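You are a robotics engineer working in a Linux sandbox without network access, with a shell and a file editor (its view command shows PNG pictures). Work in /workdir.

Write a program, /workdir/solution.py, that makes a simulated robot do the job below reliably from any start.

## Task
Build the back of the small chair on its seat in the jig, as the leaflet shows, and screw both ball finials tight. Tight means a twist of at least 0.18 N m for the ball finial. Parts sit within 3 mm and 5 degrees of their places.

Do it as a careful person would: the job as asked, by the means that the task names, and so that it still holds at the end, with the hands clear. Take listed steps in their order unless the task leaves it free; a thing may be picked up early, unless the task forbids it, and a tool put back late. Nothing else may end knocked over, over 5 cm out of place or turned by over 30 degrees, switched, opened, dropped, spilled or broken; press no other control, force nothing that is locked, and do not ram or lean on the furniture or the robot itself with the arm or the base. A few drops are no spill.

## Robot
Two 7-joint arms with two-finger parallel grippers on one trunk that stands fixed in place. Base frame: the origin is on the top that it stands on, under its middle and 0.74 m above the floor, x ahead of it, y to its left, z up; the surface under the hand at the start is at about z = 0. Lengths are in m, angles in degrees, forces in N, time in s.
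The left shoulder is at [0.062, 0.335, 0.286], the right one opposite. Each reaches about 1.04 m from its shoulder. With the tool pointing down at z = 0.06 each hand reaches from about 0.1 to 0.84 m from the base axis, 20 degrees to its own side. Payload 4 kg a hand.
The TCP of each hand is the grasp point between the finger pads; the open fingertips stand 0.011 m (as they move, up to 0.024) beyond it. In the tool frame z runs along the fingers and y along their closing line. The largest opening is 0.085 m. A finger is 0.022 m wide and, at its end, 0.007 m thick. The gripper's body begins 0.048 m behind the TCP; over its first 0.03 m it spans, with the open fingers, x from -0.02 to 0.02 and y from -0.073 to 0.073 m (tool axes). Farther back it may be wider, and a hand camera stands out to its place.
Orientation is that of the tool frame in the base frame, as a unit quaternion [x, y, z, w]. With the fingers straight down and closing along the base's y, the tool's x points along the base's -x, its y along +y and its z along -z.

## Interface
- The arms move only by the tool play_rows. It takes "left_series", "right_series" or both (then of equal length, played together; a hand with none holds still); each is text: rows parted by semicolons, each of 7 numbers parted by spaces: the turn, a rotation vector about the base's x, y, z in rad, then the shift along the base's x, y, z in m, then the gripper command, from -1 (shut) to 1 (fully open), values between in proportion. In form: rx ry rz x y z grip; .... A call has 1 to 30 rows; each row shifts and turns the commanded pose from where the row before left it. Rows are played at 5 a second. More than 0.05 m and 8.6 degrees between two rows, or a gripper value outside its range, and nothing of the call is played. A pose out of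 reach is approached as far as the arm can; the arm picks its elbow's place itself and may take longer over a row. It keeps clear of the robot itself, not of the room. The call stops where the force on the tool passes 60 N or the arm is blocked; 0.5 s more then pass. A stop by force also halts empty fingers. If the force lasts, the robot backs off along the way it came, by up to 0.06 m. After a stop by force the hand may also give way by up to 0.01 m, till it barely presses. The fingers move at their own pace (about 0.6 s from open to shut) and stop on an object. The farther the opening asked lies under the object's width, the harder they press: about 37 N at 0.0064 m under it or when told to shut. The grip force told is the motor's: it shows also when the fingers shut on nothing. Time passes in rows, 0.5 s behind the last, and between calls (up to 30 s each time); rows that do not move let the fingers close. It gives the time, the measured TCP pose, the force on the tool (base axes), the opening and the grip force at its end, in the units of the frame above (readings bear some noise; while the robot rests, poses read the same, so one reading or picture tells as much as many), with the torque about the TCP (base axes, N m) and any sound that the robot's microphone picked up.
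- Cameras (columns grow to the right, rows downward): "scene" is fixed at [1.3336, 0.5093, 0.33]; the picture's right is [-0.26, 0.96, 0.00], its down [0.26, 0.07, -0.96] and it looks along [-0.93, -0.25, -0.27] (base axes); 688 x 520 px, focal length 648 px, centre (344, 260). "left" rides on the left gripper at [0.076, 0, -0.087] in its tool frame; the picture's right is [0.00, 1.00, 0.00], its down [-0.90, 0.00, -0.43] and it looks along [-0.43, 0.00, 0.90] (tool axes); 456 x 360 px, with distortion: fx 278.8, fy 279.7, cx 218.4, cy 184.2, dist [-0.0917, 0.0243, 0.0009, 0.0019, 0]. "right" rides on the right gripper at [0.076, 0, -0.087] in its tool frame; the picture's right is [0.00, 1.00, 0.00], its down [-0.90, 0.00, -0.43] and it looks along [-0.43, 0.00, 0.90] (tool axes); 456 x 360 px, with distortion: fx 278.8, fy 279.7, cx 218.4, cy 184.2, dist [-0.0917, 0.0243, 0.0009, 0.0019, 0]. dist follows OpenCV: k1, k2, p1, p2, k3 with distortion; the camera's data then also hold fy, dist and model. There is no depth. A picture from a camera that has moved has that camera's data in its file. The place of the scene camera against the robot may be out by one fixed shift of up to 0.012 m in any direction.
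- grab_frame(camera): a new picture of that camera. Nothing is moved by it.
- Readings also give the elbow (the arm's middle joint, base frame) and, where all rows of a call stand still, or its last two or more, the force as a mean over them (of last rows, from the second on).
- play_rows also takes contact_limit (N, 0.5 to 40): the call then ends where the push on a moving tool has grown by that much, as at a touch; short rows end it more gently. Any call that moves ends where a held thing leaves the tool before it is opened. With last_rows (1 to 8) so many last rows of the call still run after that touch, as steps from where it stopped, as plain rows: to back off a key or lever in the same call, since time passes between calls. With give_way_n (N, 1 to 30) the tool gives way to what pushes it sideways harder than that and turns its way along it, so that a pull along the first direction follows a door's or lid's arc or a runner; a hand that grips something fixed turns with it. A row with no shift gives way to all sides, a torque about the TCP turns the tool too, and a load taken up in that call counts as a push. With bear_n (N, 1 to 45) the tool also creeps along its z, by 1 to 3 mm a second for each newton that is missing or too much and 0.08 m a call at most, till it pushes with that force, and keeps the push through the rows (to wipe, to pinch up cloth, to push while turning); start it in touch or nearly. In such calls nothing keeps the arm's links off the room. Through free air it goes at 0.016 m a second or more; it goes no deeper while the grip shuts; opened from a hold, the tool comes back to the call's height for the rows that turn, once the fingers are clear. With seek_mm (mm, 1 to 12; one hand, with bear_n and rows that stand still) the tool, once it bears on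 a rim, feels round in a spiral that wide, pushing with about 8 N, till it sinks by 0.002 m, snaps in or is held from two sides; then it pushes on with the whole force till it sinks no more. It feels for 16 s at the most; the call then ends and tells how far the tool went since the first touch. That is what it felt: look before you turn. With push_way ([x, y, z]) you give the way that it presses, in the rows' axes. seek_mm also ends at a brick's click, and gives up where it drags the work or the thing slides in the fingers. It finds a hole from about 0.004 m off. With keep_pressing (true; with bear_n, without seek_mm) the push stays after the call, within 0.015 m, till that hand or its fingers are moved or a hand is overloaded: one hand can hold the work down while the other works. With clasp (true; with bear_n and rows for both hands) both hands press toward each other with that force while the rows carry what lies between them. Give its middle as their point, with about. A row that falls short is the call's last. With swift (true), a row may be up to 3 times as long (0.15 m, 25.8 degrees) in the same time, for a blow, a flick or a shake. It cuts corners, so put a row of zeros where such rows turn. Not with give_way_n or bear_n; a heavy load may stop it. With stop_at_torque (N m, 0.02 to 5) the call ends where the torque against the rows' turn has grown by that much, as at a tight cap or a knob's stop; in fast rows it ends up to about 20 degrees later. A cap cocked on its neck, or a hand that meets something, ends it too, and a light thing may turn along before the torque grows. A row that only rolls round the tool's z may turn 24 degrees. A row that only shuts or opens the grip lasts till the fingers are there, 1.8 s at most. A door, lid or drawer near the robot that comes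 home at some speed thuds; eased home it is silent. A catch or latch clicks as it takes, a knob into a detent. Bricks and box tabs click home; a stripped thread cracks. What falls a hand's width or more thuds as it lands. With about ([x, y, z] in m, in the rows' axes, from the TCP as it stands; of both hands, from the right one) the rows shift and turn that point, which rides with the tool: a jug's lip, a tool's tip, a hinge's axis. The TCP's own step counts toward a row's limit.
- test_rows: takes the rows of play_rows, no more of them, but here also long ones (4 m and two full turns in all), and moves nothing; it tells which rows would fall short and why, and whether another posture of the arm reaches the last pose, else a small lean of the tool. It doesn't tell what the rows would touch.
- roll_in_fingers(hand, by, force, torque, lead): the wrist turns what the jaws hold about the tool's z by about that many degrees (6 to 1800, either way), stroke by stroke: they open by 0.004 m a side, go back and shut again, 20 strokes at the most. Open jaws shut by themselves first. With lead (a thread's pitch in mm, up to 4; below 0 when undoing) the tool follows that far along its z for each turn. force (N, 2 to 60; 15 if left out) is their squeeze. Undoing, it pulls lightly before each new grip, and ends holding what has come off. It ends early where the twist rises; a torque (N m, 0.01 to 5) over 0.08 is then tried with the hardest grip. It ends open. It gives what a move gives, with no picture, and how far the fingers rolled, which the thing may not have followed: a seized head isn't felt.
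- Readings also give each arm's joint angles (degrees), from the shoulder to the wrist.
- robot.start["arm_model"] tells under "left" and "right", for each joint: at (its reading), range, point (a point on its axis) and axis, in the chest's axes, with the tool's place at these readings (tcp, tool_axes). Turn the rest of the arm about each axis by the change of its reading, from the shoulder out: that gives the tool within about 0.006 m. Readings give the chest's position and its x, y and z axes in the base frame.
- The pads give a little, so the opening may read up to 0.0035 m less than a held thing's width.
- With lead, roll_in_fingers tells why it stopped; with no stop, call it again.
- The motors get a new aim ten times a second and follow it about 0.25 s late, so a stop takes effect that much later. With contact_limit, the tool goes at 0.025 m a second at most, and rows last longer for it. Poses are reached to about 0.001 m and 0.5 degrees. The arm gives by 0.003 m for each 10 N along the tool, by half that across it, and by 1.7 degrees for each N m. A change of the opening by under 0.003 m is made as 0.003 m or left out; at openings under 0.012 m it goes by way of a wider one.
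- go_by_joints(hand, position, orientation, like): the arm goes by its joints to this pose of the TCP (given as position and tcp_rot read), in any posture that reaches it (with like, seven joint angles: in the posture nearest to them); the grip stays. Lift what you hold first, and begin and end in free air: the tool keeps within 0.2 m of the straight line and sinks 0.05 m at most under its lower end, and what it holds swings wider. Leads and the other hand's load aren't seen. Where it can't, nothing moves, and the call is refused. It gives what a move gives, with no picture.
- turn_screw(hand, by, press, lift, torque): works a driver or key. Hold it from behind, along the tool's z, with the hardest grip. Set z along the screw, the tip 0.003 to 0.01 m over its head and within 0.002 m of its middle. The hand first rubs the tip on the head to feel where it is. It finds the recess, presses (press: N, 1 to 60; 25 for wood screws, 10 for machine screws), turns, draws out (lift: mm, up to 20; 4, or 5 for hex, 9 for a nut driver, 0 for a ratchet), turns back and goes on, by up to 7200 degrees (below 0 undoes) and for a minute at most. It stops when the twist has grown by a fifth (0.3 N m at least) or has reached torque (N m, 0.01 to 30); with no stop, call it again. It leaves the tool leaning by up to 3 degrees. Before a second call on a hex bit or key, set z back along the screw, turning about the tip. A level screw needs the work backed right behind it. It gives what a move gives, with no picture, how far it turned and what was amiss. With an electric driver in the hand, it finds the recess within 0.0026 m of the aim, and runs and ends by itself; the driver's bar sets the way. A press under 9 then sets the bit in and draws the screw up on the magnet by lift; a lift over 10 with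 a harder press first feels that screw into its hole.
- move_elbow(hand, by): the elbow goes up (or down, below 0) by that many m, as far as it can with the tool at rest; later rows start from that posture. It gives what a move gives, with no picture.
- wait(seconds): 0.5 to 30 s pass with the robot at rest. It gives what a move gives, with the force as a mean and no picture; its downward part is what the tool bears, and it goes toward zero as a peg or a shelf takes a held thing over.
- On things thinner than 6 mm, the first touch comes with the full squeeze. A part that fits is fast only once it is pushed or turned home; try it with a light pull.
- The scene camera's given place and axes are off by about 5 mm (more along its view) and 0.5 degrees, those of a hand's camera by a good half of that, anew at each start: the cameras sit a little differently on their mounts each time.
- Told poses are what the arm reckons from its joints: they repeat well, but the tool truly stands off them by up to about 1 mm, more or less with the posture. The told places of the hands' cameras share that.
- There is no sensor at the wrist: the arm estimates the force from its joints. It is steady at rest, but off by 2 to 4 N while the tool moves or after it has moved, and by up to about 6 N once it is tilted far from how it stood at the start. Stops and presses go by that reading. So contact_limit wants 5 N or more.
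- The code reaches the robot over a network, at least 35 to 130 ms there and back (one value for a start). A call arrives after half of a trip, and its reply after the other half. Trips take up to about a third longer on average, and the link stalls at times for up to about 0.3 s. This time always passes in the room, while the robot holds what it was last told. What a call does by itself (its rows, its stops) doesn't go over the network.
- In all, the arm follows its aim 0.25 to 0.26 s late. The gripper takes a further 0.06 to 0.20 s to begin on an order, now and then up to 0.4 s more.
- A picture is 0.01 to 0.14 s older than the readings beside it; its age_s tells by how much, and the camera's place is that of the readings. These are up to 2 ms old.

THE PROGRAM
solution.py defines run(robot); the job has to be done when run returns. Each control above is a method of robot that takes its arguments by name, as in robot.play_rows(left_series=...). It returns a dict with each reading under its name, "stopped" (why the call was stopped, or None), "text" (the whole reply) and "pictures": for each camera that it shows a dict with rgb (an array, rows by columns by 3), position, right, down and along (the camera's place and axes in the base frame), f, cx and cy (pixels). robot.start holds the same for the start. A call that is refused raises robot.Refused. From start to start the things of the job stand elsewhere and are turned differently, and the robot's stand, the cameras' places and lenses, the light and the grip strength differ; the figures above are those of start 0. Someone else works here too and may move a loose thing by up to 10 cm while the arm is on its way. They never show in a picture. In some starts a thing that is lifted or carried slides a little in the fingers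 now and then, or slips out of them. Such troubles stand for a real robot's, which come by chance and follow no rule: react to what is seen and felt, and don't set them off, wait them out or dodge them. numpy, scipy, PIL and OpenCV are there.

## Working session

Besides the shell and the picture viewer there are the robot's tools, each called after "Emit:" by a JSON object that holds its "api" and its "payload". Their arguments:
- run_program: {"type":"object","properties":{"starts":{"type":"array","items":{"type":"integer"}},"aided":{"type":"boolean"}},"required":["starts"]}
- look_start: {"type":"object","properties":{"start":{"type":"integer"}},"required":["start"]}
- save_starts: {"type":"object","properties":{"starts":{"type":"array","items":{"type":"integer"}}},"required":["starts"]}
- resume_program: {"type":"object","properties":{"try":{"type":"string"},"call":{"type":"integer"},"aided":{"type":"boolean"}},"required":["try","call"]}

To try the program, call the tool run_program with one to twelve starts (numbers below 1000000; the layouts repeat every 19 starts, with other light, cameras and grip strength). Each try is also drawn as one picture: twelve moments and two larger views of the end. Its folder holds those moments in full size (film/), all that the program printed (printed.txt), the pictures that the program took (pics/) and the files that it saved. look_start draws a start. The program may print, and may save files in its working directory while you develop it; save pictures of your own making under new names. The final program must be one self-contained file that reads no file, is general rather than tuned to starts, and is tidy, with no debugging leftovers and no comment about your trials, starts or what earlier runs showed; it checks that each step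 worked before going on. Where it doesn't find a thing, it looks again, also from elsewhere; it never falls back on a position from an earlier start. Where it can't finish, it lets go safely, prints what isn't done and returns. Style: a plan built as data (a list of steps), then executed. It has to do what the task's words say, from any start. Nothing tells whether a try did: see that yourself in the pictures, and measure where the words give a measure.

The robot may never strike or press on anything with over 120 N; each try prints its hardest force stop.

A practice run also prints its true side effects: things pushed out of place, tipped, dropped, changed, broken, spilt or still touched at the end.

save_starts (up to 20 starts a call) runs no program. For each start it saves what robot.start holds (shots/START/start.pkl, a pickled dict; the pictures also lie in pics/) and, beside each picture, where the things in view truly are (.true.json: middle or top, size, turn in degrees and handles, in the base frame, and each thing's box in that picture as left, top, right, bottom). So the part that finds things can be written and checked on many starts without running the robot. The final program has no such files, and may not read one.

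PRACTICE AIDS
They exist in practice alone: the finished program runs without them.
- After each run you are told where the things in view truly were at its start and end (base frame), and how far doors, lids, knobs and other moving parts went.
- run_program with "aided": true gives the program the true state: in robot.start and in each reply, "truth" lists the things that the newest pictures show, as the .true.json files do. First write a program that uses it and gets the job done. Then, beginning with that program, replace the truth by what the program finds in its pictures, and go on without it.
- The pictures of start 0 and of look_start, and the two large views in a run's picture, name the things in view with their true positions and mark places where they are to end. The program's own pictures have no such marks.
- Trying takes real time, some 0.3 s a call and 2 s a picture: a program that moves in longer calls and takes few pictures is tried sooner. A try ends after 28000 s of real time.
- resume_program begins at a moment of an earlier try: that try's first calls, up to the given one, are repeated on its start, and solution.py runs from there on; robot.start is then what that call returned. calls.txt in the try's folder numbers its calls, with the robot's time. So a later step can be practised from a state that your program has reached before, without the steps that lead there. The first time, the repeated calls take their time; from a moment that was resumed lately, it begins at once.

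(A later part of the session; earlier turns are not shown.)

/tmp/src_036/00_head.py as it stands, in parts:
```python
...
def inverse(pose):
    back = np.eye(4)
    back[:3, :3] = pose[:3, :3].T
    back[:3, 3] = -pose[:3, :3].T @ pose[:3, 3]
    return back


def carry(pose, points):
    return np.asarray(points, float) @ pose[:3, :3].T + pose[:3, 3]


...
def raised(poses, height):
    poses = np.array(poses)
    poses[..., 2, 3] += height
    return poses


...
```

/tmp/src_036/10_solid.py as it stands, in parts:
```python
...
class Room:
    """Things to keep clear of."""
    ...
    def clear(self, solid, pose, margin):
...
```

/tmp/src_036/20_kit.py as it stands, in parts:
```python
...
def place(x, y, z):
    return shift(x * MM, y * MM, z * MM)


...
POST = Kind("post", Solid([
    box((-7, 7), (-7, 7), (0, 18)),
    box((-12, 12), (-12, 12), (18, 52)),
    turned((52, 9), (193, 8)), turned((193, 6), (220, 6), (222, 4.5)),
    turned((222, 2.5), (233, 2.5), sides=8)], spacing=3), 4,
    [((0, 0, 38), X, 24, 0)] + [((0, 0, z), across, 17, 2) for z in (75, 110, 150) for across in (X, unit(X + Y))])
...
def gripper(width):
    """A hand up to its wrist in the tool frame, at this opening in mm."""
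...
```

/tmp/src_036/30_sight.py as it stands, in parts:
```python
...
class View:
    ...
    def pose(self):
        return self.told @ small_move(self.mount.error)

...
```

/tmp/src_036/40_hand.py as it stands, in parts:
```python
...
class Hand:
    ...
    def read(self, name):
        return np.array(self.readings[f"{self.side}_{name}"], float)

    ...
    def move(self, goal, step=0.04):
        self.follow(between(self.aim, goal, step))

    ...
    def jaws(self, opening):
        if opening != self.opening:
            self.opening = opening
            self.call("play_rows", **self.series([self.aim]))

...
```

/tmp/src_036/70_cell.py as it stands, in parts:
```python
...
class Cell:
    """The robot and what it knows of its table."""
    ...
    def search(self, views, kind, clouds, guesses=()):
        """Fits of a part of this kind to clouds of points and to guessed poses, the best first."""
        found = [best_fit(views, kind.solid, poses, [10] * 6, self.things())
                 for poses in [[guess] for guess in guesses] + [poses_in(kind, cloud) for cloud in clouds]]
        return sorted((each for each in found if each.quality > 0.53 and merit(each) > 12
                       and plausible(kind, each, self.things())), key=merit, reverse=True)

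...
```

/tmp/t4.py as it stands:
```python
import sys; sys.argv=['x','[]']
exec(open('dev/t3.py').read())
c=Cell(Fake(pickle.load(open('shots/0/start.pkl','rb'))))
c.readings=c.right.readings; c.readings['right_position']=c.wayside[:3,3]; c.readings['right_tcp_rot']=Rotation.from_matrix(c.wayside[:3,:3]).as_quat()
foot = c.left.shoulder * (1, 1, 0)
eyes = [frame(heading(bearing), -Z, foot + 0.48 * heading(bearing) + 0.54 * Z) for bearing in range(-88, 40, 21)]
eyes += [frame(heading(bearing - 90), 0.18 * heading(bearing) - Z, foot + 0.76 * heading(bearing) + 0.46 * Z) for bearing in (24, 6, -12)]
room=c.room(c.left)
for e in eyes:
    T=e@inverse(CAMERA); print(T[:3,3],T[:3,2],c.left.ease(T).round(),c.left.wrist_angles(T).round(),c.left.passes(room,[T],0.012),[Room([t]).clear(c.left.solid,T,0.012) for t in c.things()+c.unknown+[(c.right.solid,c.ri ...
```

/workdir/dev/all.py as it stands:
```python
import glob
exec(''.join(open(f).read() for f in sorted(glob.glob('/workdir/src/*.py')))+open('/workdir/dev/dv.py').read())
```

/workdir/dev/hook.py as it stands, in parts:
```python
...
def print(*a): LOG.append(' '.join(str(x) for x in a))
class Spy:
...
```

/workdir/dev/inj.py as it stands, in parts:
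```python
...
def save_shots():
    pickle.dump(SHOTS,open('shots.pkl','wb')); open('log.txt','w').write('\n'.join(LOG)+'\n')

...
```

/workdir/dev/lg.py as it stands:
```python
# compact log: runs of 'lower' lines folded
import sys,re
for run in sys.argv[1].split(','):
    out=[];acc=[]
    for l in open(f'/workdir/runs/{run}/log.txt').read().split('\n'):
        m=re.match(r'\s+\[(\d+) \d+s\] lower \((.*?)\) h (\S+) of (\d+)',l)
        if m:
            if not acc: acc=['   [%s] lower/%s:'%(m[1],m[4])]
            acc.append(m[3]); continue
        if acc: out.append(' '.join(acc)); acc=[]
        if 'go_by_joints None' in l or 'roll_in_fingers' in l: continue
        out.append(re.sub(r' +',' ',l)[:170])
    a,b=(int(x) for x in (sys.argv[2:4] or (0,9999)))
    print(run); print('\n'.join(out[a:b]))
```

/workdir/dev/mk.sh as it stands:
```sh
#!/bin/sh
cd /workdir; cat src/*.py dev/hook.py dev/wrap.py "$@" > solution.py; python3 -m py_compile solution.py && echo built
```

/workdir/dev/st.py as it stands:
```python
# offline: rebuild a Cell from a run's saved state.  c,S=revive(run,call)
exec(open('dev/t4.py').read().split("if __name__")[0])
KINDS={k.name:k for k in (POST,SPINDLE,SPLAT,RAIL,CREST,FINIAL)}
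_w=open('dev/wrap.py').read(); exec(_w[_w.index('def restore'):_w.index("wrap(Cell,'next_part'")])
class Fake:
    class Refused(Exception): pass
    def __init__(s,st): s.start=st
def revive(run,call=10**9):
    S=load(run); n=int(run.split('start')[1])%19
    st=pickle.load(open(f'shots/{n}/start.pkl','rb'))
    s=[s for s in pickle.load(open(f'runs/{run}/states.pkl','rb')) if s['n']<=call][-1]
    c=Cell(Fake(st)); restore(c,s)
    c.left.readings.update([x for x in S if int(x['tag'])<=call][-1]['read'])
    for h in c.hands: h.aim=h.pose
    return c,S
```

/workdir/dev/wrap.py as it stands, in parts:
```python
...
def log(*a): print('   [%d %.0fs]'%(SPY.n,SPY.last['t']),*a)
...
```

View /workdir/runs/036_start124/film.png

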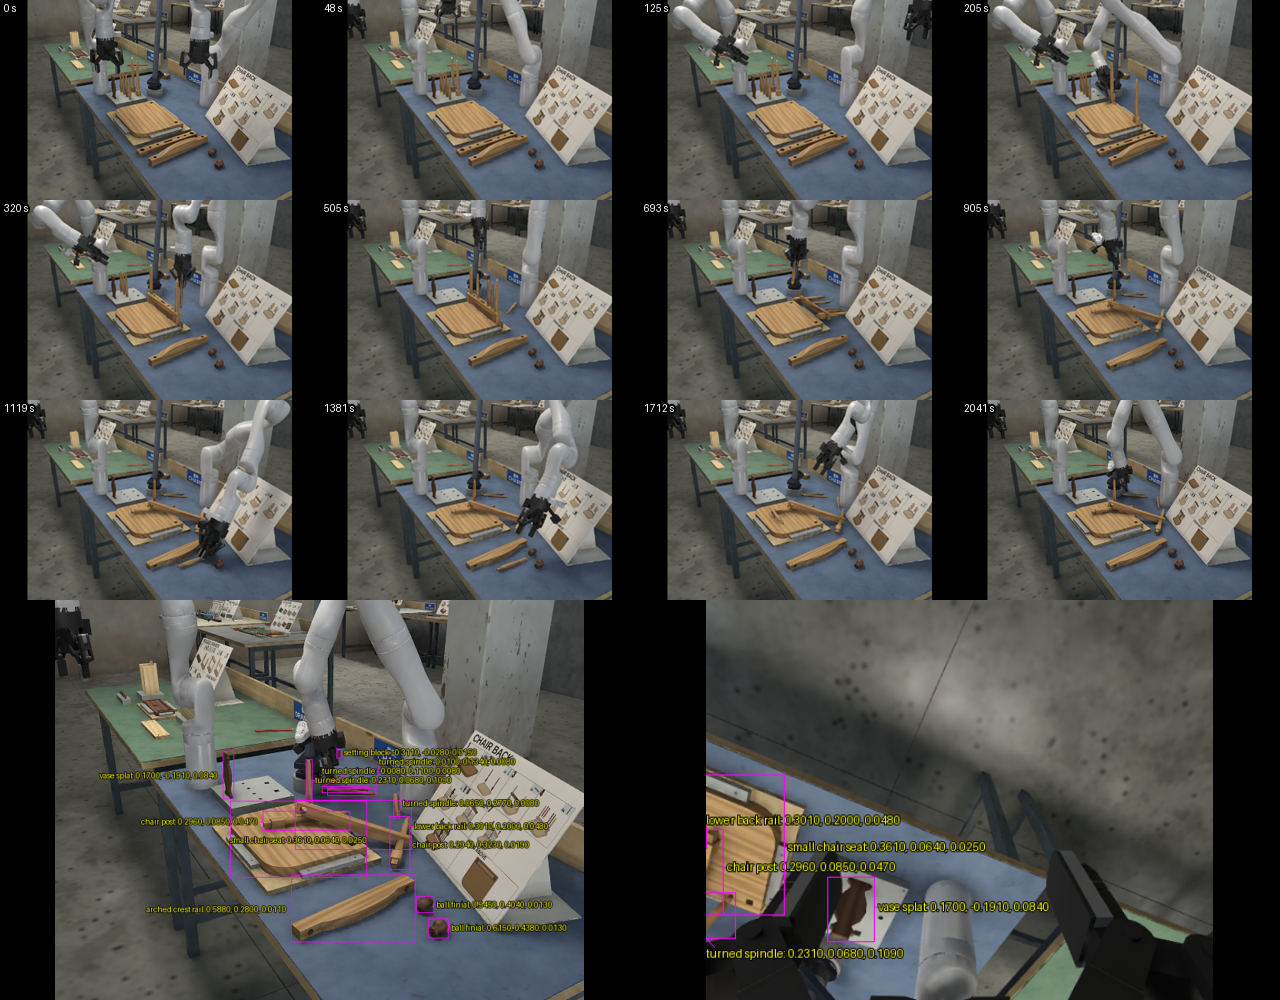

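```bash
cd /workdir; cat dev/pm.py; python3 dev/pm.py 036_start124 "310-372" 4 0.7; grep -n "" runs/036_start124/calls.txt | sed -n '316,360p' | cut -c1-200
```

```text
# usage: pm.py RUN "tags or a-b" cols scale
import sys,cv2,glob,pickle,numpy as np
run=sys.argv[1]; cols=int(sys.argv[3]) if len(sys.argv)>3 else 3; sc=float(sys.argv[4]) if len(sys.argv)>4 else 1
want=[]
for w in sys.argv[2].split():
    a=[int(x) for x in w.split('-')]; want+=range(a[0],a[-1]+1)
ims=[]
for s in pickle.load(open(glob.glob('runs/%s/shots.pkl'%run)[0],'rb')):
    if int(s['tag']) in want:
        im=cv2.imdecode(s['pic']['png'],1)[...,::-1]; im=cv2.resize((255*(im/255.)**0.8).astype(np.uint8),(int(456*sc),int(360*sc)),interpolation=cv2.INTER_CUBIC if sc>1 else cv2.INTER_AREA); cv2.putText(im,s['tag']+s['cam'][0],(3,14),0,0.5,(0,255,255),1); ims.append(im)
while len(ims)%cols: ims.append(ims[0]*0)
cv2.imwrite('/tmp/m.png',np.vstack([np.hstack(ims[i:i+cols]) for i in range(0,len(ims),cols)]))
316:316 531.2 s play_rows
317:317 532.4 s play_rows
318:318 532.7 s test_rows
319:319 537.1 s play_rows
320:320 541.5 s play_rows
321:321 541.6 s test_rows
322:322 545.1 s play_rows
323:323 545.2 s grab_frame
324:324 545.3 s grab_frame
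325:325 546.5 s play_rows
326:326 547.3 s play_rows
327:327 549.6 s play_rows
328:328 550.7 s play_rows
329:329 551.5 s play_rows
330:330 552.3 s play_rows
331:331 555.4 s play_rows
332:332 556.6 s play_rows
333:333 557.4 s play_rows
334:334 558.2 s play_rows
335:335 561.4 s play_rows
336:336 562.5 s play_rows
337:337 563.3 s play_rows
338:338 564.1 s play_rows
339:339 567.9 s play_rows
340:340 570.1 s play_rows
341:341 571.2 s play_rows
342:342 572.4 s play_rows
343:343 573.6 s play_rows
344:344 573.7 s grab_frame
345:345 573.8 s grab_frame
346:346 574.0 s test_rows
347:347 577.5 s play_rows
348:348 577.8 s test_rows
349:349 580.0 s play_rows
350:350 580.0 s grab_frame
351:351 580.3 s test_rows
352:352 582.9 s play_rows
353:353 582.9 s grab_frame
354:354 583.2 s test_rows
355:355 585.2 s play_rows
356:356 587.0 s play_rows
357:357 587.1 s grab_frame
358:358 587.4 s test_rows
359:359 588.6 s play_rows
360:360 588.7 s grab_frame
```

View /tmp/m.png

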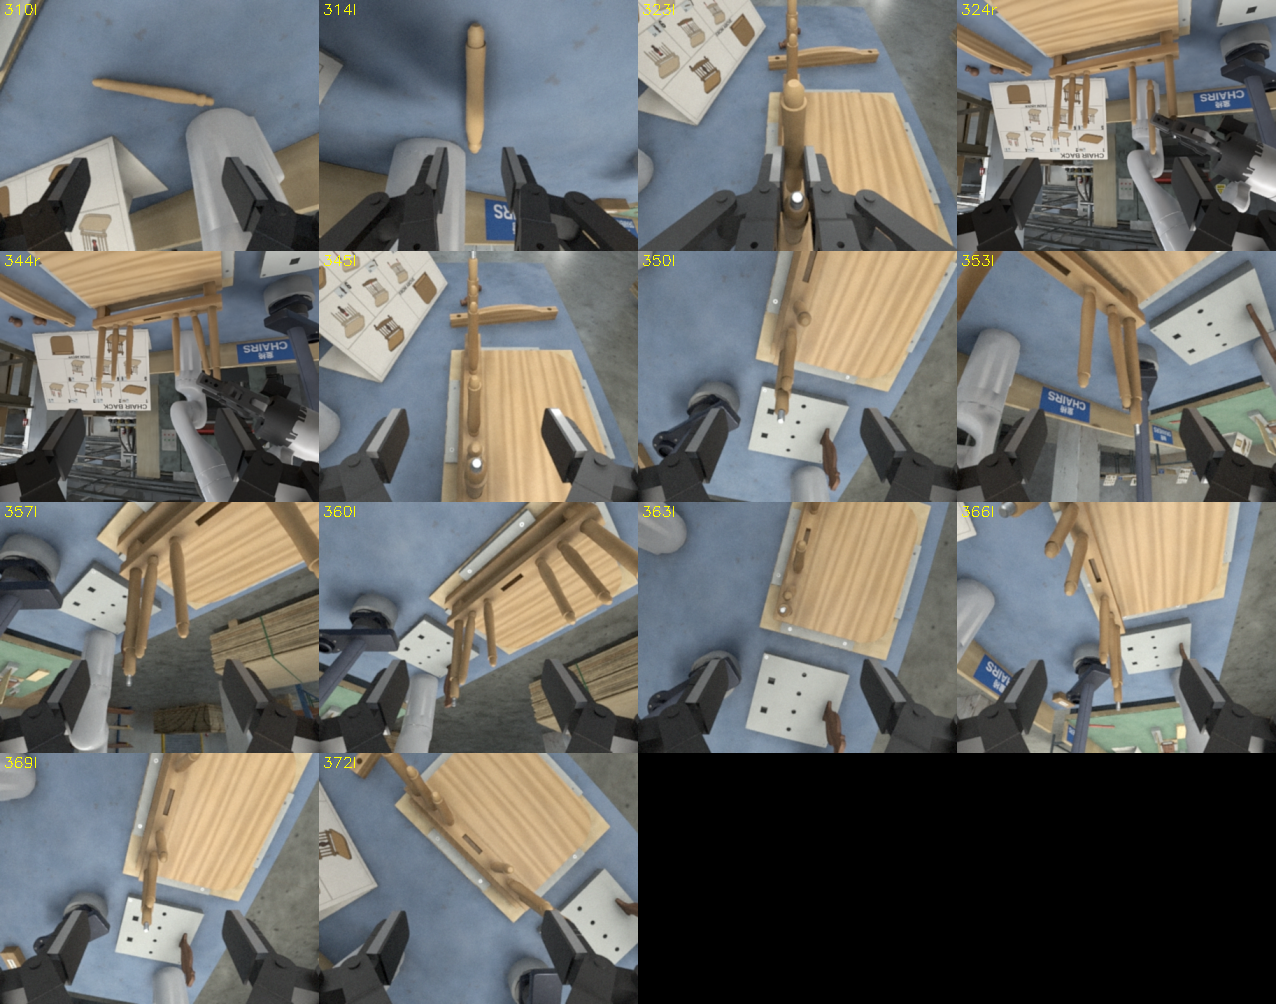

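```bash
cd /workdir; python3 dev/pm.py 036_start124 "375-440" 4 0.7; grep -n "" runs/036_start124/calls.txt | sed -n '384,426p' | cut -d: -f2 | tr '\n' ';'; ls runs/036_start124/film runs/036_start124
```

```text
384 624.0 s grab_frame;385 642.4 s test_rows;386 645.0 s play_rows;387 647.3 s play_rows;388 648.9 s go_by_joints;389 649.0 s test_rows;390 653.0 s play_rows;391 656.8 s play_rows;392 656.9 s grab_frame;393 657.1 s test_rows;394 659.5 s play_rows;395 661.9 s play_rows;396 664.1 s play_rows;397 666.2 s play_rows;398 666.3 s grab_frame;399 666.6 s test_rows;400 668.3 s play_rows;401 670.1 s play_rows;402 670.2 s grab_frame;403 671.9 s play_rows;404 672.1 s test_rows;405 675.2 s play_rows;406 678.4 s play_rows;407 678.5 s grab_frame;408 679.3 s play_rows;409 680.1 s play_rows;410 680.9 s play_rows;411 681.6 s play_rows;412 684.2 s play_rows;413 685.2 s play_rows;414 686.8 s play_rows;415 686.9 s test_rows;416 690.3 s play_rows;417 690.5 s test_rows;418 692.9 s play_rows;419 693.0 s test_rows;420 697.1 s play_rows;421 697.2 s grab_frame;422 697.3 s grab_frame;423 698.5 s play_rows;424 699.2 s play_rows;425 705.8 s play_rows;426 709.8 s play_rows;runs/036_start124:
calls.txt
film
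film.png
log.txt
pics
printed.txt
shots.pkl
solution.py
states.pkl

runs/036_start124/film:
00_0s.png
01_48s.png
02_125s.png
03_205s.png
04_320s.png
05_505s.png
06_693s.png
07_905s.png
08_1119s.png
09_1381s.png
10_1712s.png
11_2041s.png
```

View /tmp/m.png

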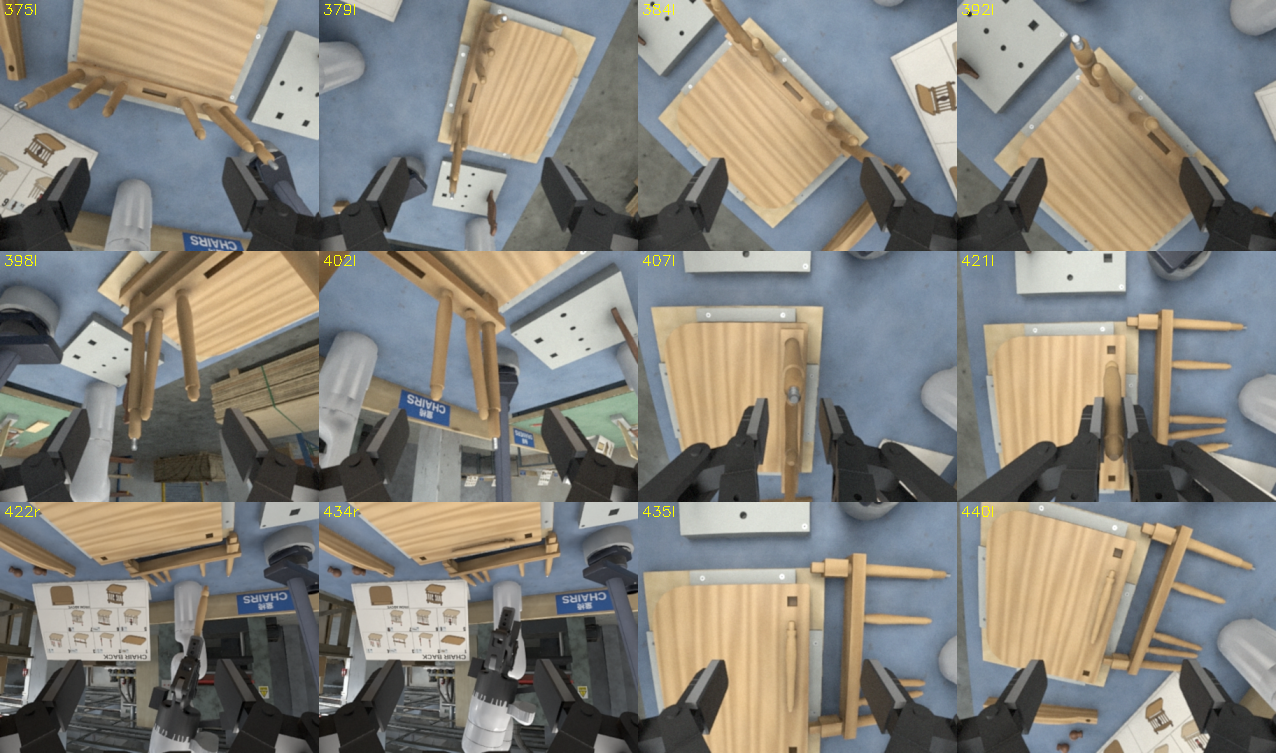

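```bash
cd /workdir; export OMP_NUM_THREADS=1; cat > /tmp/a.py <<'E'
exec(open('dev/st.py').read())
c,S=revive('036_start124',407)
for tag in (323,407):
    s=[x for x in S if int(x['tag'])==tag][0]; c.left.readings.update(s['read']); T=c.left.pose
    post=c.jig@place(-125,95,19)
    for drop in ((0,0.009,0.02) if tag==323 else (0.045,)):
        P=raised(T,-drop)
        print(tag,drop,(carry(inverse(c.jig),P[:3,3])*1000).round(),(inverse(c.jig)@P)[:3,2].round(2),[(w,Room([(POST.solid,post)]).clear(gripper(w),P,0)) for w in (8,12,14,18,23)])
E
python3 /tmp/a.py; for s in 120 121 122 123 129 131; do python3 dev/lg.py 036_start$s | grep -v "^done\|jig\|cast\|picked.*tilt 0 cost 0\|inspect q0.[6-9].*off \[ \?[01]" | grep -v "lower/[0-9]*: [0-9.-]* \?[0-9.-]*$" | grep -v "watch q0.[6-9][0-9] n[0-9]* seen [^M]*$"; done
```

```text
323 0 [-108.   96.  225.] [ 0.87 -0.   -0.5 ] [(8, False), (12, False), (14, True), (18, True), (23, True)]
323 0.009 [-108.   96.  216.] [ 0.87 -0.   -0.5 ] [(8, False), (12, False), (14, False), (18, True), (23, True)]
323 0.02 [-108.   96.  205.] [ 0.87 -0.   -0.5 ] [(8, False), (12, False), (14, False), (18, True), (23, True)]
407 0.045 [-103.   96.  205.] [-0.1 -0.  -1. ] [(8, True), (12, True), (14, True), (18, True), (23, True)]
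036_start120
 [54 74s] search lower rail [('0.94', 2162), ('0.57', 745)]
 [54 74s] search crest rail [('0.92', 835)]
 [54 74s] search finial [('0.92', 574), ('0.91', 498)]
 [54 74s] search finial [('0.91', 498)]
 [79 142s] picked post tilt 45 cost 5.0 open 33 width 24.2
 [113 193s] picked post tilt 45 cost 5.1 open 33 width 24.2
 [145 242s] confirm lower rail True q0.93 n976 
 [346 547s] confirm crest rail True q0.88 n832 
 [356 565s] picked crest rail tilt 15 cost 1.0 open 44 width 21.8
 [391 618s] confirm finial True q0.86 n251 
first finial: the finial is no longer where it was
 [410 639s] confirm finial False q0.10 n246 
 [426 666s] search finial [('0.91', 329)]
 [438 684s] confirm finial True q0.87 n250 
 [446] move_elbow None : [[1.0, 0.0, 0.0], [0.0, 1.0, 0.0], [0.0, 0.0, 1.0]]
 [447 697s] picked finial tilt 36 cost 1.7 open 49 width 26.5
 [454 709s] watch q0.65 n142 seen [ 1.9 -7. 3.4] 3.0 MOVED 
   [459] lower/4: 6.6 4.2 4.0 3.6 4.1 4.1 3.8 4.1 3.9 3.7 4.3 1.6
 [525 799s] confirm finial False q0.26 n230 
 [540 821s] search finial [('0.92', 232)]
 [550 833s] confirm finial True q0.80 n273 
 [550 833s] inspect q0.80 n273 off [ 87.6 -263.8 81.2] 
 [558 843s] picked finial tilt 36 cost 1.7 open 49 width 26.5
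 [563] move_elbow None : [[1.0, 0.0, 0.0], [0.0, 1.0, 0.0], [0.0, 0.0, 1.0]]
 [597] STOP stopped in row 3 (left hand): the torque grew by the amount asked; the commanded pose is now the measured one
 [597 1083s] screw True q7 121 w 26.5
 [622 1121s] confirm finial True q0.85 n249 
 [635 1138s] picked finial tilt 36 cost 2.3 open 49 width 26.5
 [672] STOP stopped in row 3 (left hand): the torque grew by the amount asked; the commanded pose is now the measured one
 [672 1377s] screw True q7 -9 w 26.5
 [692 1407s] end; cpu 66

036_start121
 [6] move_elbow None : [[1.0, 0.0, 0.0], [0.0, 1.0, 0.0], [0.0, 0.0, 1.0]]
 [56 70s] search lower rail [('0.86', 2233)]
 [56 70s] search crest rail [('0.79', 1728)]
 [56 70s] search finial [('0.87', 399), ('0.85', 353)]
 [56 70s] search finial [('0.85', 353)]
 [78 137s] picked post tilt 45 cost 5.0 open 33 width 24.0
 [110 188s] picked post tilt 45 cost 5.7 open 33 width 24.0
 [141 237s] confirm lower rail True q0.81 n970 
 [148 248s] picked lower rail tilt 0 cost 1.3 open 52 width 30.1
 [192 326s] watch q0.56 n230 seen [0.4 0.2 1.9] 0.8 
 [227 380s] confirm spindle True q0.75 n390 
 [236] move_elbow None : [[1.0, 0.0, 0.0], [0.0, 1.0, 0.0], [0.0, 0.0, 1.0]]
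 [362 584s] confirm crest rail True q0.85 n858 
 [372] move_elbow None : [[1.0, 0.0, 0.0], [0.0, 1.0, 0.0], [0.0, 0.0, 1.0]]
 [380] move_elbow None : [[1.0, 0.0, 0.0], [0.0, 1.0, 0.0], [0.0, 0.0, 1.0]]
 [411 665s] confirm finial True q0.86 n256 
 [419] move_elbow None : [[1.0, 0.0, 0.0], [0.0, 1.0, 0.0], [0.0, 0.0, 1.0]]
 [420 680s] picked finial tilt 36 cost 2.2 open 49 width 26.4
 [458] STOP stopped in row 3 (left hand): the torque grew by the amount asked; the commanded pose is now the measured one
 [458 910s] screw True q7 42 w 25.9
 [476 932s] confirm finial True q0.87 n243 
 [485 943s] picked finial tilt 36 cost 2.1 open 49 width 26.4
 [523] STOP stopped in row 2 (left hand): the torque grew by the amount asked; the commanded pose is now the measured one
 [523 1200s] screw True q7 -20 w 25.9
look the back over: a splat is not seen in its place
 [552 1240s] end; cpu 61

036_start122
 [55 72s] search lower rail [('0.89', 1949), ('0.59', 1153)]
 [55 72s] search crest rail [('0.84', 1371)]
 [55 72s] search finial [('0.88', 360), ('0.87', 163)]
 [55 72s] search finial [('0.87', 163)]
 [80 141s] picked post tilt 45 cost 5.0 open 33 width 24.0
 [107 186s] picked post tilt 45 cost 5.1 open 33 width 24.0
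 [111 190s] watch q0.61 n285 seen [ 0.3 0.4 -23.2] 2.3 MOVED 
 [138 234s] confirm lower rail True q0.90 n988 
 [328 520s] inspect q0.58 n253 off [ 0. -3.8 0.5] 
 [340 538s] confirm crest rail True q0.89 n825 
 [350] STOP stopped in row 4 (left hand): the held thing left the tool; the commanded pose is now the measured one
 [351 551s] follow failed 25 goal [0.65 0.32 0.13] [-0. -0. -1.] miss [ -4.1 76.4 -38.8] 83.7 q [ 9. 54. 30. 74. -29. 59. -106.] [ 9. 52. 31. 73. -27. 62. -104.] min ease
crest rail: the crest rail slipped out of the fingers
 [373 588s] search crest rail [('0.88', 1057), ('0.88', 1057)]
 [384 626s] confirm crest rail True q0.90 n851 
 [426 686s] confirm finial True q0.90 n248 
 [433 694s] picked finial tilt 21 cost 1.5 open 49 width 26.4
 [436] move_elbow None : [[1.0, 0.0, 0.0], [0.0, 1.0, 0.0], [0.0, 0.0, 1.0]]
   [445] lower/4: 3.9 3.7 4.0 3.9 4.0 4.2 3.9 4.1 3.9 4.0 4.1 3.7 4.4 4.0 3.7 4.2 -0.4
 [530] STOP stopped in row 3 (left hand): the torque grew by the amount asked; the commanded pose is now the measured one
 [530 995s] screw True q7 20 w 26.0
 [550 1022s] confirm finial True q0.85 n256 
 [559 1035s] picked finial tilt 21 cost 0.9 open 49 width 26.8
   [572] lower/4: 3.6 4.1 4.0 4.3 3.7 0.0
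 [610] STOP stopped in row 3 (left hand): the torque grew by the amount asked; the commanded pose is now the measured one
 [610 1290s] screw True q7 -8 w 26.0
 [630 1321s] end; cpu 85

036_start123
 [6] move_elbow None : [[1.0, 0.0, 0.0], [0.0, 1.0, 0.0], [0.0, 0.0, 1.0]]
 [58 74s] search lower rail [('0.84', 2550), ('0.55', 975)]
 [58 74s] search crest rail [('0.80', 1236)]
 [58 74s] search finial [('0.81', 432), ('0.80', 416)]
 [58 74s] search finial [('0.80', 416)]
 [81] move_elbow None : [[1.0, 0.0, 0.0], [0.0, 1.0, 0.0], [0.0, 0.0, 1.0]]
 [82 147s] picked post tilt 45 cost 5.0 open 33 width 23.9
 [110 196s] picked post tilt 45 cost 5.7 open 33 width 23.9
 [142 252s] confirm lower rail True q0.86 n990 
 [156] STOP stopped in row 6 (left hand): the held thing left the tool; the commanded pose is now the measured one
 [157 276s] follow failed 15 goal [0.29 0.13 0.32] [-0. -0. -1.] miss [ 39.2 -40.4 -160.2] 0.2 q [ 22. 33. -27. 106. 19. 46. 76.] [ 17. 22. -32. 114. 14. 49. 79.] min eas
lower rail: the lower rail slipped out of the fingers
 [175 307s] search lower rail [('0.79', 753), ('0.79', 752), ('0.63', 517)]
 [186 349s] confirm lower rail True q0.86 n750 
 [230 425s] watch q0.68 n239 seen [ 0.8 0.5 -3.4] 0.2 MOVED 
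 [296 523s] watch q0.78 n251 seen [ 1.1 0. -3. ] 0.3 MOVED 
 [353] STOP stopped in row 14 (left hand): the held thing left the tool; the commanded pose is now the measured one
 [354 619s] follow failed 14 goal [0.38 0.05 0.21] [ 0. 0. -1.] miss [ 0.5 0.2 -0.6] 0.4 q [ 55. 30. -23. 91. 13. 61. 53.] [ 25. 23. -23. 98. 10. 61. 83.] min ease 47 : [
splat: the splat slipped out of the fingers
 [375 658s] search splat []
 [390 684s] search splat [('0.63', 896)]
 [404 706s] confirm splat True q0.61 n398 
 [445 764s] confirm crest rail True q0.89 n870 
 [457] STOP stopped in row 8 (left hand): the held thing left the tool; the commanded pose is now the measured one
 [458 780s] follow failed 11 goal [0.58 0.25 0.13] [-0. -0. -1.] miss [ 56. 34.2 -28.1] 9.6 q [ 8. 61. 21. 53. -20. 68. -12.] [ 18. 48. 25. 75. -22. 61. -25.] min ease 39
crest rail: the crest rail slipped out of the fingers
 [479 817s] search crest rail [('0.68', 1036)]
 [495 864s] confirm crest rail True q0.87 n870 
 [539 927s] confirm finial True q0.81 n257 
 [551 942s] picked finial tilt 36 cost 2.1 open 49 width 26.5
 [556] move_elbow None : [[1.0, 0.0, 0.0], [0.0, 1.0, 0.0], [0.0, 0.0, 1.0]]
 [589] STOP stopped in row 3 (left hand): the torque grew by the amount asked; the commanded pose is now the measured one
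 [589 1179s] screw True q7 3 w 26.0
 [609 1205s] confirm finial True q0.76 n253 
 [620 1223s] picked finial tilt 36 cost 1.7 open 49 width 26.5
 [623] STOP stopped in row 16 (left hand): the held thing left the tool; the commanded pose is now the measured one
 [624 1234s] follow failed 50 goal [0.19 0.05 0.33] [ 0.68 -0.18 -0.71] miss [112.8 33.7 -28.7] 30.3 q [-28. 54. 13. 86. -42. 71. -31.] [ 48. -4. -16. 118. 28. 54. -90.] 
second finial: the finial slipped out of the fingers
 [643 1266s] search finial [('0.77', 334)]
 [645] move_elbow None : [[1.0, 0.0, 0.0], [0.0, 1.0, 0.0], [0.0, 0.0, 1.0]]
 [657 1289s] confirm finial True q0.72 n253 
 [665 1306s] picked finial tilt 16 cost 6.5 open 36 width 26.0
 [687 1343s] confirm finial True q0.70 n248 
 [697] move_elbow None : [[1.0, 0.0, 0.0], [0.0, 1.0, 0.0], [0.0, 0.0, 1.0]]
 [698 1360s] picked finial tilt 42 cost 2.2 open 49 width 26.5
 [705 1373s] watch q0.75 n102 seen [ 3.9 -1. -2.1] 0.6 MOVED 
   [710] lower/4: 3.2 4.0 3.7 4.3 4.0 3.8 4.1 3.7 4.2 4.1 -0.4
 [771] STOP stopped in row 3 (left hand): the torque grew by the amount asked; the commanded pose is now the measured one
 [771 1634s] screw True q7 89 w 26.0
 [795 1678s] end; cpu 131

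036_start129
 [54 75s] search lower rail [('0.84', 2094)]
 [54 75s] search crest rail [('0.82', 1678)]
 [54 75s] search finial [('0.85', 345), ('0.87', 259)]
 [54 75s] search finial [('0.87', 259)]
 [79 145s] picked post tilt 45 cost 5.0 open 33 width 24.1
 [96] STOP stopped in row 2 (left hand): it sank and bears again, or is held from two sides; the commanded pose is now the measured one
 [112 202s] picked post tilt 45 cost 5.1 open 33 width 24.1
 [142 252s] confirm lower rail True q0.84 n970 
 [165 298s] watch q0.76 n223 seen [ 0.6 0.7 -4.8] 0.2 MOVED 
   [204] lower/12: 13.0 11.9 12.0 11.9 11.4 12.6 12.0 12.0 -0.1
 [330] STOP stopped in row 6 (left hand): the held thing left the tool; the commanded pose is now the measured one
 [331 543s] follow failed 7 goal [0.24 0.2 0.18] [ 0. 0. -1.] miss [-25.3 -25.2 -0.1] 0.4 q [ 44. 2. -23. 132. 1. 47. 51.] [ 32. -1. -12. 135. -1. 46. 76.] min ease 34 : 
fourth spindle: the spindle slipped out of the fingers
 [350 568s] search spindle [('0.81', 568), ('0.81', 569), ('0.81', 568)]
 [361 592s] confirm spindle True q0.87 n434 
 [376 613s] picked spindle tilt 46 cost 3.7 open 34 width 11.9
 [379] STOP stopped in row 19 (left hand): the held thing left the tool; the commanded pose is now the measured one
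 [380 624s] follow failed 39 goal [ 0.28 -0.05 0.19] [ 0.5 0.5 -0.7] miss [ 1. -0.5 -0.9] 0.3 q [ 4. 50. 25. 121. -43. 68. 9.] [ 86. 43. 6. 83. 32. 85. -137.] min ease 22
fourth spindle: the spindle slipped out of the fingers
 [395 644s] search spindle [('0.90', 589), ('0.90', 589), ('0.90', 589)]
 [405 663s] confirm spindle True q0.84 n433 
 [416 678s] picked spindle tilt 31 cost 3.5 open 36 width 13.5
   [429] lower/12: 49.0 11.2 11.1 15.2 9.7 12.6 -1.9
 [474 767s] confirm spindle False q0.41 n390 
 [491 793s] search spindle [('0.53', 493)]
 [501 811s] confirm spindle False q0.49 n400 
 [513 822s] search spindle [('0.68', 901)]
 [522 849s] confirm spindle True q0.80 n388 
 [530 861s] picked spindle tilt 9 cost 0.1 open 34 width 11.6
 [598 957s] confirm crest rail True q0.81 n867 
 [649 1033s] confirm finial True q0.85 n254 
 [661 1050s] picked finial tilt 9 cost 0.3 open 49 width 26.4
 [682 1080s] confirm finial True q0.85 n255 
 [691 1091s] picked finial tilt 41 cost 2.1 open 49 width 26.4
 [702 1107s] watch q0.77 n119 seen [ 2.1 3.7 -0.8] 2.0 MOVED 
   [706] lower/4: 3.5 4.1 -0.0
 [735] STOP stopped in row 3 (left hand): the torque grew by the amount asked; the commanded pose is now the measured one
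 [735 1325s] screw True q7 66 w 26.1
 [756 1355s] confirm finial True q0.88 n238 
second finial: the finial is no longer where it was
 [777 1383s] confirm finial False q0.10 n247 
 [798 1418s] search finial [('0.82', 337)]
 [810 1435s] confirm finial True q0.82 n243 
 [821 1448s] picked finial tilt 12 cost 0.4 open 49 width 26.4
 [844 1483s] confirm finial True q0.84 n246 
 [849] move_elbow None : [[1.0, 0.0, 0.0], [0.0, 1.0, 0.0], [0.0, 0.0, 1.0]]
 [856 1500s] picked finial tilt 42 cost 2.2 open 49 width 26.7
 [891] STOP stopped in row 6 (left hand): the torque grew by the amount asked; the commanded pose is now the measured one
 [891 1723s] screw True q7 8 w 25.7
 [911 1755s] end; cpu 129

036_start131
 [46] move_elbow None : [[1.0, 0.0, 0.0], [0.0, 1.0, 0.0], [0.0, 0.0, 1.0]]
 [52 64s] search lower rail [('0.90', 1514), ('0.57', 1364)]
 [52 64s] search crest rail [('0.88', 1796)]
 [52 64s] search finial [('0.90', 571), ('0.86', 629)]
 [52 64s] search finial [('0.86', 629)]
 [73] move_elbow None : [[1.0, 0.0, 0.0], [0.0, 1.0, 0.0], [0.0, 0.0, 1.0]]
 [74 130s] picked post tilt 45 cost 5.0 open 33 width 24.0
 [104 178s] picked post tilt 45 cost 5.4 open 33 width 24.0
 [138 227s] confirm lower rail True q0.89 n990 
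 [358 536s] confirm crest rail True q0.87 n856 
 [378 567s] watch q0.73 n191 seen [ 0.4 0.3 -4.9] 0.2 MOVED 
 [399 595s] confirm finial True q0.79 n242 
 [408 629s] picked finial tilt 46 cost 9.8 open 47 width 37.7
 [430 660s] confirm finial True q0.80 n247 
 [443 678s] picked finial tilt 36 cost 1.7 open 49 width 26.4
 [481] STOP stopped in row 3 (left hand): the torque grew by the amount asked; the commanded pose is now the measured one
 [481 917s] screw True q7 30 w 26.4
 [498 934s] confirm finial True q0.88 n246 
 [507 947s] picked finial tilt 9 cost 0.4 open 49 width 26.4
 [529 978s] confirm finial True q0.85 n249 
 [537 987s] picked finial tilt 36 cost 1.7 open 49 width 26.4
 [542] STOP stopped in row 9 (left hand): the held thing left the tool; the commanded pose is now the measured one
 [543 997s] follow failed 31 goal [0.24 0.09 0.33] [-0.18 -0.68 -0.71] miss [ 132.6 228.2 -151. ] 0.4 q [-55. 56. -37. 94. -4. 67. 132.] [-58. 41. -45. 108. -11. 66. 126.
second finial: the finial slipped out of the fingers
 [566 1041s] search finial [('0.87', 248)]
 [577 1053s] confirm finial True q0.83 n243 
 [586 1064s] picked finial tilt 36 cost 1.7 open 49 width 26.4
 [624] STOP stopped in row 2 (left hand): the torque grew by the amount asked; the commanded pose is now the measured one
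 [624 1312s] screw True q7 -8 w 25.9
 [644 1343s] end; cpu 85
```

```bash
cd /workdir; cat dev/res.py; cat > /tmp/x.py <<'E'

def run(robot):
    global SPY
    SPY=Spy(robot); c=Cell(SPY); h=c.left
    def tell(tag):
        T=SPY.grab_frame(camera='scene')['truth']
        say(tag,'w %.1f'%h.width,'z %.1f'%(h.pose[2,3]*1000),'F',h.read('force'),[(t['name'][:9],(np.array(t['centre'])*1000).round(1).tolist(),t.get('tilt')) for t in T if ('spindle' in t['name'] and t['centre'][0]<0.24 and t['centre'][2]>0.1) or 'post' in t['name'] or 'lower' in t['name']])
    h.opening=34; tell('start')
    h.jaws(2); tell('shut'); h.opening=0
    for i in range(5):
        h.move(raised(h.aim,0.008),0.008); tell('up')
    save_shots()
E
dev/mk.sh /tmp/x.py
```

```text
# res.py RUN CALL [steps]: build a dev solution that goes on from the last saved state at or before CALL
import sys,pickle,subprocess,numpy as np
run,call=sys.argv[1],int(sys.argv[2]); steps=int(sys.argv[3]) if len(sys.argv)>3 else 99
s=[s for s in pickle.load(open(f'/workdir/runs/{run}/states.pkl','rb')) if s['n']<=call][-1]
np.set_printoptions(threshold=10**6,precision=7,suppress=True,linewidth=10**6)
open('/tmp/extra.py','w').write(f'''
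from numpy import array, float32
STATE={s!r}
_done=sum(p[4] for p in STATE['parts'])
def _res(c): restore(c,STATE); [log('mount',h.mount.error) for h in c.hands[:0]]
PLAN[:]=[Step('restore',_res,()),*PLAN[1+_done:][:{steps}]]
''')
subprocess.run(['/workdir/dev/mk.sh','/tmp/extra.py',*sys.argv[4:]]); print('resume at call',s['n'])
built
```

Emit:
{"api": "resume_program", "payload": {"try": "036_start124", "call": 412, "aided": true}}

```text
start 124: the program ran to its end; ended at 691 s after 13 calls; force stops 0; side effects: ch spindle0 is still touched; picture: runs/037_start124/film.png
truly, at the start (base frame, m): chair post middle [0.049, -0.12, 0.123], turned 45.0 degrees; chair post middle [0.099, -0.071, 0.123], turned 45.0 degrees; lower back rail middle [0.525, 0.217, 0.01], turned 137.0 degrees; turned spindle middle [0.073, -0.188, 0.084], turned 45.0 degrees; turned spindle middle [0.105, -0.157, 0.084], turned 45.0 degrees; turned spindle middle [0.136, -0.126, 0.084], turned 45.0 degrees; turned spindle middle [0.167, -0.095, 0.084], turned 45.0 degrees; vase splat middle [0.17, -0.191, 0.084], turned 45.0 degrees; arched crest rail middle [0.565, 0.277, 0.023], turned 142.0 degrees; ball finial middle [0.545, 0.404, 0.013], turned 65.0 degrees; ball finial middle [0.615, 0.438, 0.013], turned -121.0 degrees; leaflet middle [0.352, 0.52, 0.133], turned 29.0 degrees; small chair seat middle [0.361, 0.064, 0.025], turned 45.0 degrees
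truly, at the end (base frame, m): chair post middle [0.201, 0.037, 0.154], turned 47.0 degrees; chair post middle [0.377, 0.215, 0.154], turned 45.0 degrees; lower back rail middle [0.288, 0.125, 0.111], turned -135.0 degrees; turned spindle middle [0.222, 0.059, 0.194], turned -180.0 degrees; turned spindle middle [0.255, 0.093, 0.185], turned 45.0 degrees; turned spindle middle [0.329, 0.166, 0.176], turned 60.0 degrees; turned spindle middle [0.354, 0.191, 0.172], turned 75.0 degrees; vase splat middle [0.17, -0.191, 0.084], turned 45.0 degrees; arched crest rail middle [0.565, 0.277, 0.023], turned 142.0 degrees; ball finial middle [0.545, 0.404, 0.013], turned 65.0 degrees; ball finial middle [0.615, 0.438, 0.013], turned -121.0 degrees; small chair seat middle [0.361, 0.064, 0.025], turned 45.0 degrees
start w 34.4 z 204.8 F [ 1.1 -0.9  0.3] [('chair pos', [205.0, 42.0, 136.0], 0), ('chair pos', [382.0, 219.0, 136.0], 0), ('lower bac', [293.0, 130.0, 81.0], 0), ('turned sp', [223.0, 61.0, 154.0], 9)]
shut w 11.5 z 206.3 F [1.2 0.2 1.4] [('chair pos', [205.0, 42.0, 136.0], 0), ('chair pos', [382.0, 219.0, 136.0], 0), ('lower bac', [293.0, 130.0, 81.0], 0), ('turned sp', [223.0, 61.0, 154.0], 9)]
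up w 11.5 z 212.4 F [ 2.2  1.2 -1.9] [('chair pos', [203.0, 40.0, 137.0], 2), ('chair pos', [380.0, 217.0, 136.0], 2), ('lower bac', [292.0, 130.0, 85.0], 1), ('turned sp', [223.0, 61.0, 160.0], 8)]
up w 11.5 z 220.9 F [ 1.5 -0.6 -3.1] [('chair pos', [204.0, 40.0, 146.0], 1), ('chair pos', [380.0, 217.0, 144.0], 2), ('lower bac', [292.0, 130.0, 93.0], 1), ('turned sp', [224.0, 61.0, 169.0], 8)]
up w 11.5 z 228.9 F [ 3.8 -0.2 -3.3] [('chair pos', [204.0, 40.0, 152.0], 1), ('chair pos', [379.0, 217.0, 150.0], 2), ('lower bac', [292.0, 130.0, 100.0], 2), ('turned sp', [223.0, 61.0, 177.0], 8)]
up w 11.5 z 237.2 F [ 0.5 -1.9 -1.3] [('chair pos', [203.0, 39.0, 153.0], 0), ('chair pos', [380.0, 216.0, 153.0], 1), ('lower bac', [291.0, 127.0, 106.0], 3), ('turned sp', [223.0, 60.0, 185.0], 7)]
up w 11.5 z 245.3 F [ 0.7 -2.4 -1.5] [('chair pos', [201.0, 37.0, 154.0], 2), ('chair pos', [377.0, 215.0, 154.0], 3), ('lower bac', [288.0, 125.0, 111.0], 5), ('turned sp', [222.0, 59.0, 193.0], 5)]
```

```bash
cd /workdir; cat > dev/fp.py <<'E'
# finial placements: watch result and pecks
import sys,re,glob
for f in sorted(sum([glob.glob(f'/workdir/runs/{r}*/log.txt') for r in sys.argv[2:]],[])):
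    L=open(f).read().split('\n'); kind=None; cur=None
    for l in L:
        m=re.search(r'picked (.*?) tilt (\d+) cost (\S+) open \d+ width (\S+)',l)
        if m: kind=m[1]; pk=m.groups()[1:]
        if kind!=sys.argv[1]: continue
        if 'watch' in l: cur=[f.split('/')[-2][-8:],re.sub(r' +',' ',l.strip()),pk,[]]
        m=re.search(r'lower \((.*?)\) h (\S+) of',l)
        if m and cur: cur[3].append((m[1],m[2]))
        elif cur and cur[3] and ('inspect' in l or 'confirm' in l or 'watch' in l):
            print(cur[0],cur[1],'t%s'%cur[2][0],'rim',cur[3][0][1],'n',len(cur[3])-1,'at',cur[3][-1]); cur=None
E
python3 dev/fp.py finial 036 034
```

```text
start120 [454 709s] watch q0.65 n142 seen [ 1.9 -7. 3.4] 3.0 MOVED t36 rim 6.6 n 11 at ('-5, 0', '1.6')
start120 [570 866s] watch q0.73 n79 seen [0.3 0.5 0.3] 0.7 t36 rim 4.6 n 1 at ('0, 0', '-0.3')
start120 [646 1157s] watch q0.82 n82 seen [0.2 0.4 0.7] 0.7 t36 rim 3.6 n 1 at ('0, 0', '-0.2')
start121 [431 698s] watch q0.78 n115 seen [ 1. 1.6 -1. ] 0.0 t36 rim 4.7 n 1 at ('0, 0', '0.2')
start121 [495 972s] watch q0.77 n103 seen [ 1.7 -0.4 -0.2] 1.8 t36 rim 3.4 n 1 at ('0, 0', '0.1')
start122 [441 709s] watch q0.68 n125 seen [-0.1 0.4 1.2] 1.1 t21 rim 3.9 n 16 at ('0, 0', '-0.4')
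start122 [566 1050s] watch q0.79 n85 seen [0.1 0.2 0.5] 1.1 t21 rim 3.6 n 5 at ('0, -2.5', '0.0')
start123 [563 961s] watch q0.81 n77 seen [0.3 0.3 0.9] 0.8 t36 rim 4.3 n 1 at ('0, 0', '-0.2')
start123 [705 1373s] watch q0.75 n102 seen [ 3.9 -1. -2.1] 0.6 MOVED t42 rim 3.2 n 10 at ('5, 0', '-0.4')
start125 [441 687s] watch q0.77 n136 seen [-0.3 1. -0.2] 1.7 t43 rim 4.4 n 1 at ('0, 0', '0.1')
start125 [536 994s] watch q0.83 n109 seen [-1. -0. 0.3] 1.4 t36 rim 4.5 n 1 at ('0, 0', '-0.1')
start126 [427 695s] watch q0.81 n77 seen [-0.1 -0.1 0.1] 0.8 t36 rim 4.0 n 1 at ('0, 0', '-0.2')
start126 [495 971s] watch q0.77 n100 seen [-0.2 -0.4 -0.2] 1.3 t36 rim 4.7 n 1 at ('0, 0', '0.0')
start127 [411 663s] watch q0.70 n103 seen [-0. -0.1 -1.2] 2.4 t21 rim 4.4 n 1 at ('0, 0', '-0.3')
start127 [502 975s] watch q0.88 n98 seen [-0. 0.7 0.2] 1.4 t36 rim 4.0 n 2 at ('2.5, 0', '-0.1')
start128 [423 647s] watch q0.86 n143 seen [ 0.1 -0.5 -0.2] 1.1 t37 rim 4.4 n 1 at ('0, 0', '-0.1')
start128 [503 932s] watch q0.88 n91 seen [-0.2 -0.4 -0. ] 1.6 t51 rim 4.2 n 5 at ('0, -2.5', '0.1')
start129 [702 1107s] watch q0.77 n119 seen [ 2.1 3.7 -0.8] 2.0 MOVED t41 rim 3.5 n 2 at ('2.5, 0', '-0.0')
start129 [865 1518s] watch q0.72 n104 seen [-0.3 -1.1 0.6] 1.4 t42 rim 3.7 n 1 at ('0, 0', '0.2')
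start130 [447 711s] watch q0.80 n82 seen [0.1 0.2 0.1] 0.4 t36 rim 3.3 n 1 at ('0, 0', '-0.2')
start130 [511 986s] watch q0.88 n55 seen [-0. -0.1 0.4] 0.7 t36 rim 4.2 n 1 at ('0, 0', '-0.3')
start131 [454 693s] watch q0.82 n108 seen [-0.1 0.2 0.2] 0.9 t36 rim 4.4 n 1 at ('0, 0', '-0.3')
start131 [593 1080s] watch q0.83 n73 seen [-0.4 0.1 0.5] 0.9 t36 rim 4.1 n 1 at ('0, 0', '-0.1')
```

```bash
cd /workdir; python3 dev/pm.py 036_start120 "453 454 569 570" 4 0.7; cp /tmp/m.png /tmp/m1.png; python3 dev/pm.py 036_start123 "704 705 562 563" 4 0.7; cp /tmp/m.png /tmp/m2.png;  python3 dev/pm.py 036_start129 "701 702 864 865" 4 0.7; python3 -c "
import cv2,numpy as np
cv2.imwrite('/tmp/m.png',np.vstack([cv2.imread('/tmp/m%s.png'%s) for s in ('1','2','')]))"; sed -n 1,40p dev/t4.py
```

```text
# offline: accuracy of two-camera fits of held / placed parts
exec(open('dev/all.py').read())
import re,sys
def nums(s): return np.array([float(x) for x in re.findall(r'-?\d+\.?\d*',s)])
def session(run):
    S=load(run); import os
    f=glob.glob('runs/%s/log.txt'%run) or glob.glob('runs/%s/printed.txt'%run); L=open(f[0]).read().split('\n')
    M={}
    for l in L:
        m=re.match(r'\s+\[\d+ \d+s\] (left|right) \[(.*)\] \[(.*)\] cast (.*)',l)
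        if m: M[m[1]]=Mount(); M[m[1]].error=np.r_[nums(m[2])*MM,np.radians(nums(m[3]))]; M[m[1]].cast=float(m[4])
        m=re.match(r'\s+\[\d+ \d+s\] jig \[(.*?)\] yaw (\S+)',l)
        if m: jig=shift(*nums(m[1])*MM)@turn(Z,float(m[2]))
    return S,L,M,jig
GOALS=[(s.arguments[0],s.arguments[1]) for s in PLAN[1:-1]]
def cases(run):
    S,L,M,jig=session(run); by={int(s['tag']):s for s in S}; true=seat_true(alltruth(S[:10]))
    for l in L:
        m=re.match(r'\s+\[(\d+) \d+s\] (watch|inspect)',l)
        if not m or int(m[1]) not in by or int(m[1])-1 not in by: continue
        a,b=by[int(m[1])-1],by[int(m[1])]
        if a['cam']==b['cam']: continue
        T={(t['name'],tuple(t['centre'])):t for s in(a,b) for t in s['truth'] if kind_of(t['name'])}.values()
        tl=tool(a['read'],'left'); 
        t=min(T,key=lambda t:np.linalg.norm((np.array(t['centre'])-tl[:3,3])*(1,1,0.15)))
        if t['tilt']>1 or np.linalg.norm((np.array(t['centre'])-tl[:3,3])[:2])>0.04: continue
        k=kind_of(t['name']); pose=shift(*t['centre'])@turn(Z,45)@shift(*-k.solid.middle)
        things=[(JIG,jig)]
        for kk,spot in GOALS:
            g=true@place(*spot)
            if any(u is not t and kind_of(u['name']) is kk and np.linalg.norm(carry(g,kk.solid.middle)-u['centre'])<0.004 for u in T) and np.linalg.norm(carry(g,kk.solid.middle)-t['centre'])>0.004: things.append((kk.solid,jig@place(*spot)))
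        yield dict(mode=m[2],n=int(m[1]),kind=k,pose=pose,views={s['cam']:mkview(s,M[s['cam']]) for s in(a,b)},things=things,tool=tl,jig=jig,true=true)
if __name__=='__main__' and len(sys.argv)>1:
    C=[c for r in('023_start2','023_start3','023_start5','023_start8') for c in cases(r)]
    pickle.dump([{k:(v.name if k=='kind' else v) for k,v in c.items() if k not in('things','views')} for c in C],open('/tmp/cases.pkl','wb'))
    print(len(C))
```

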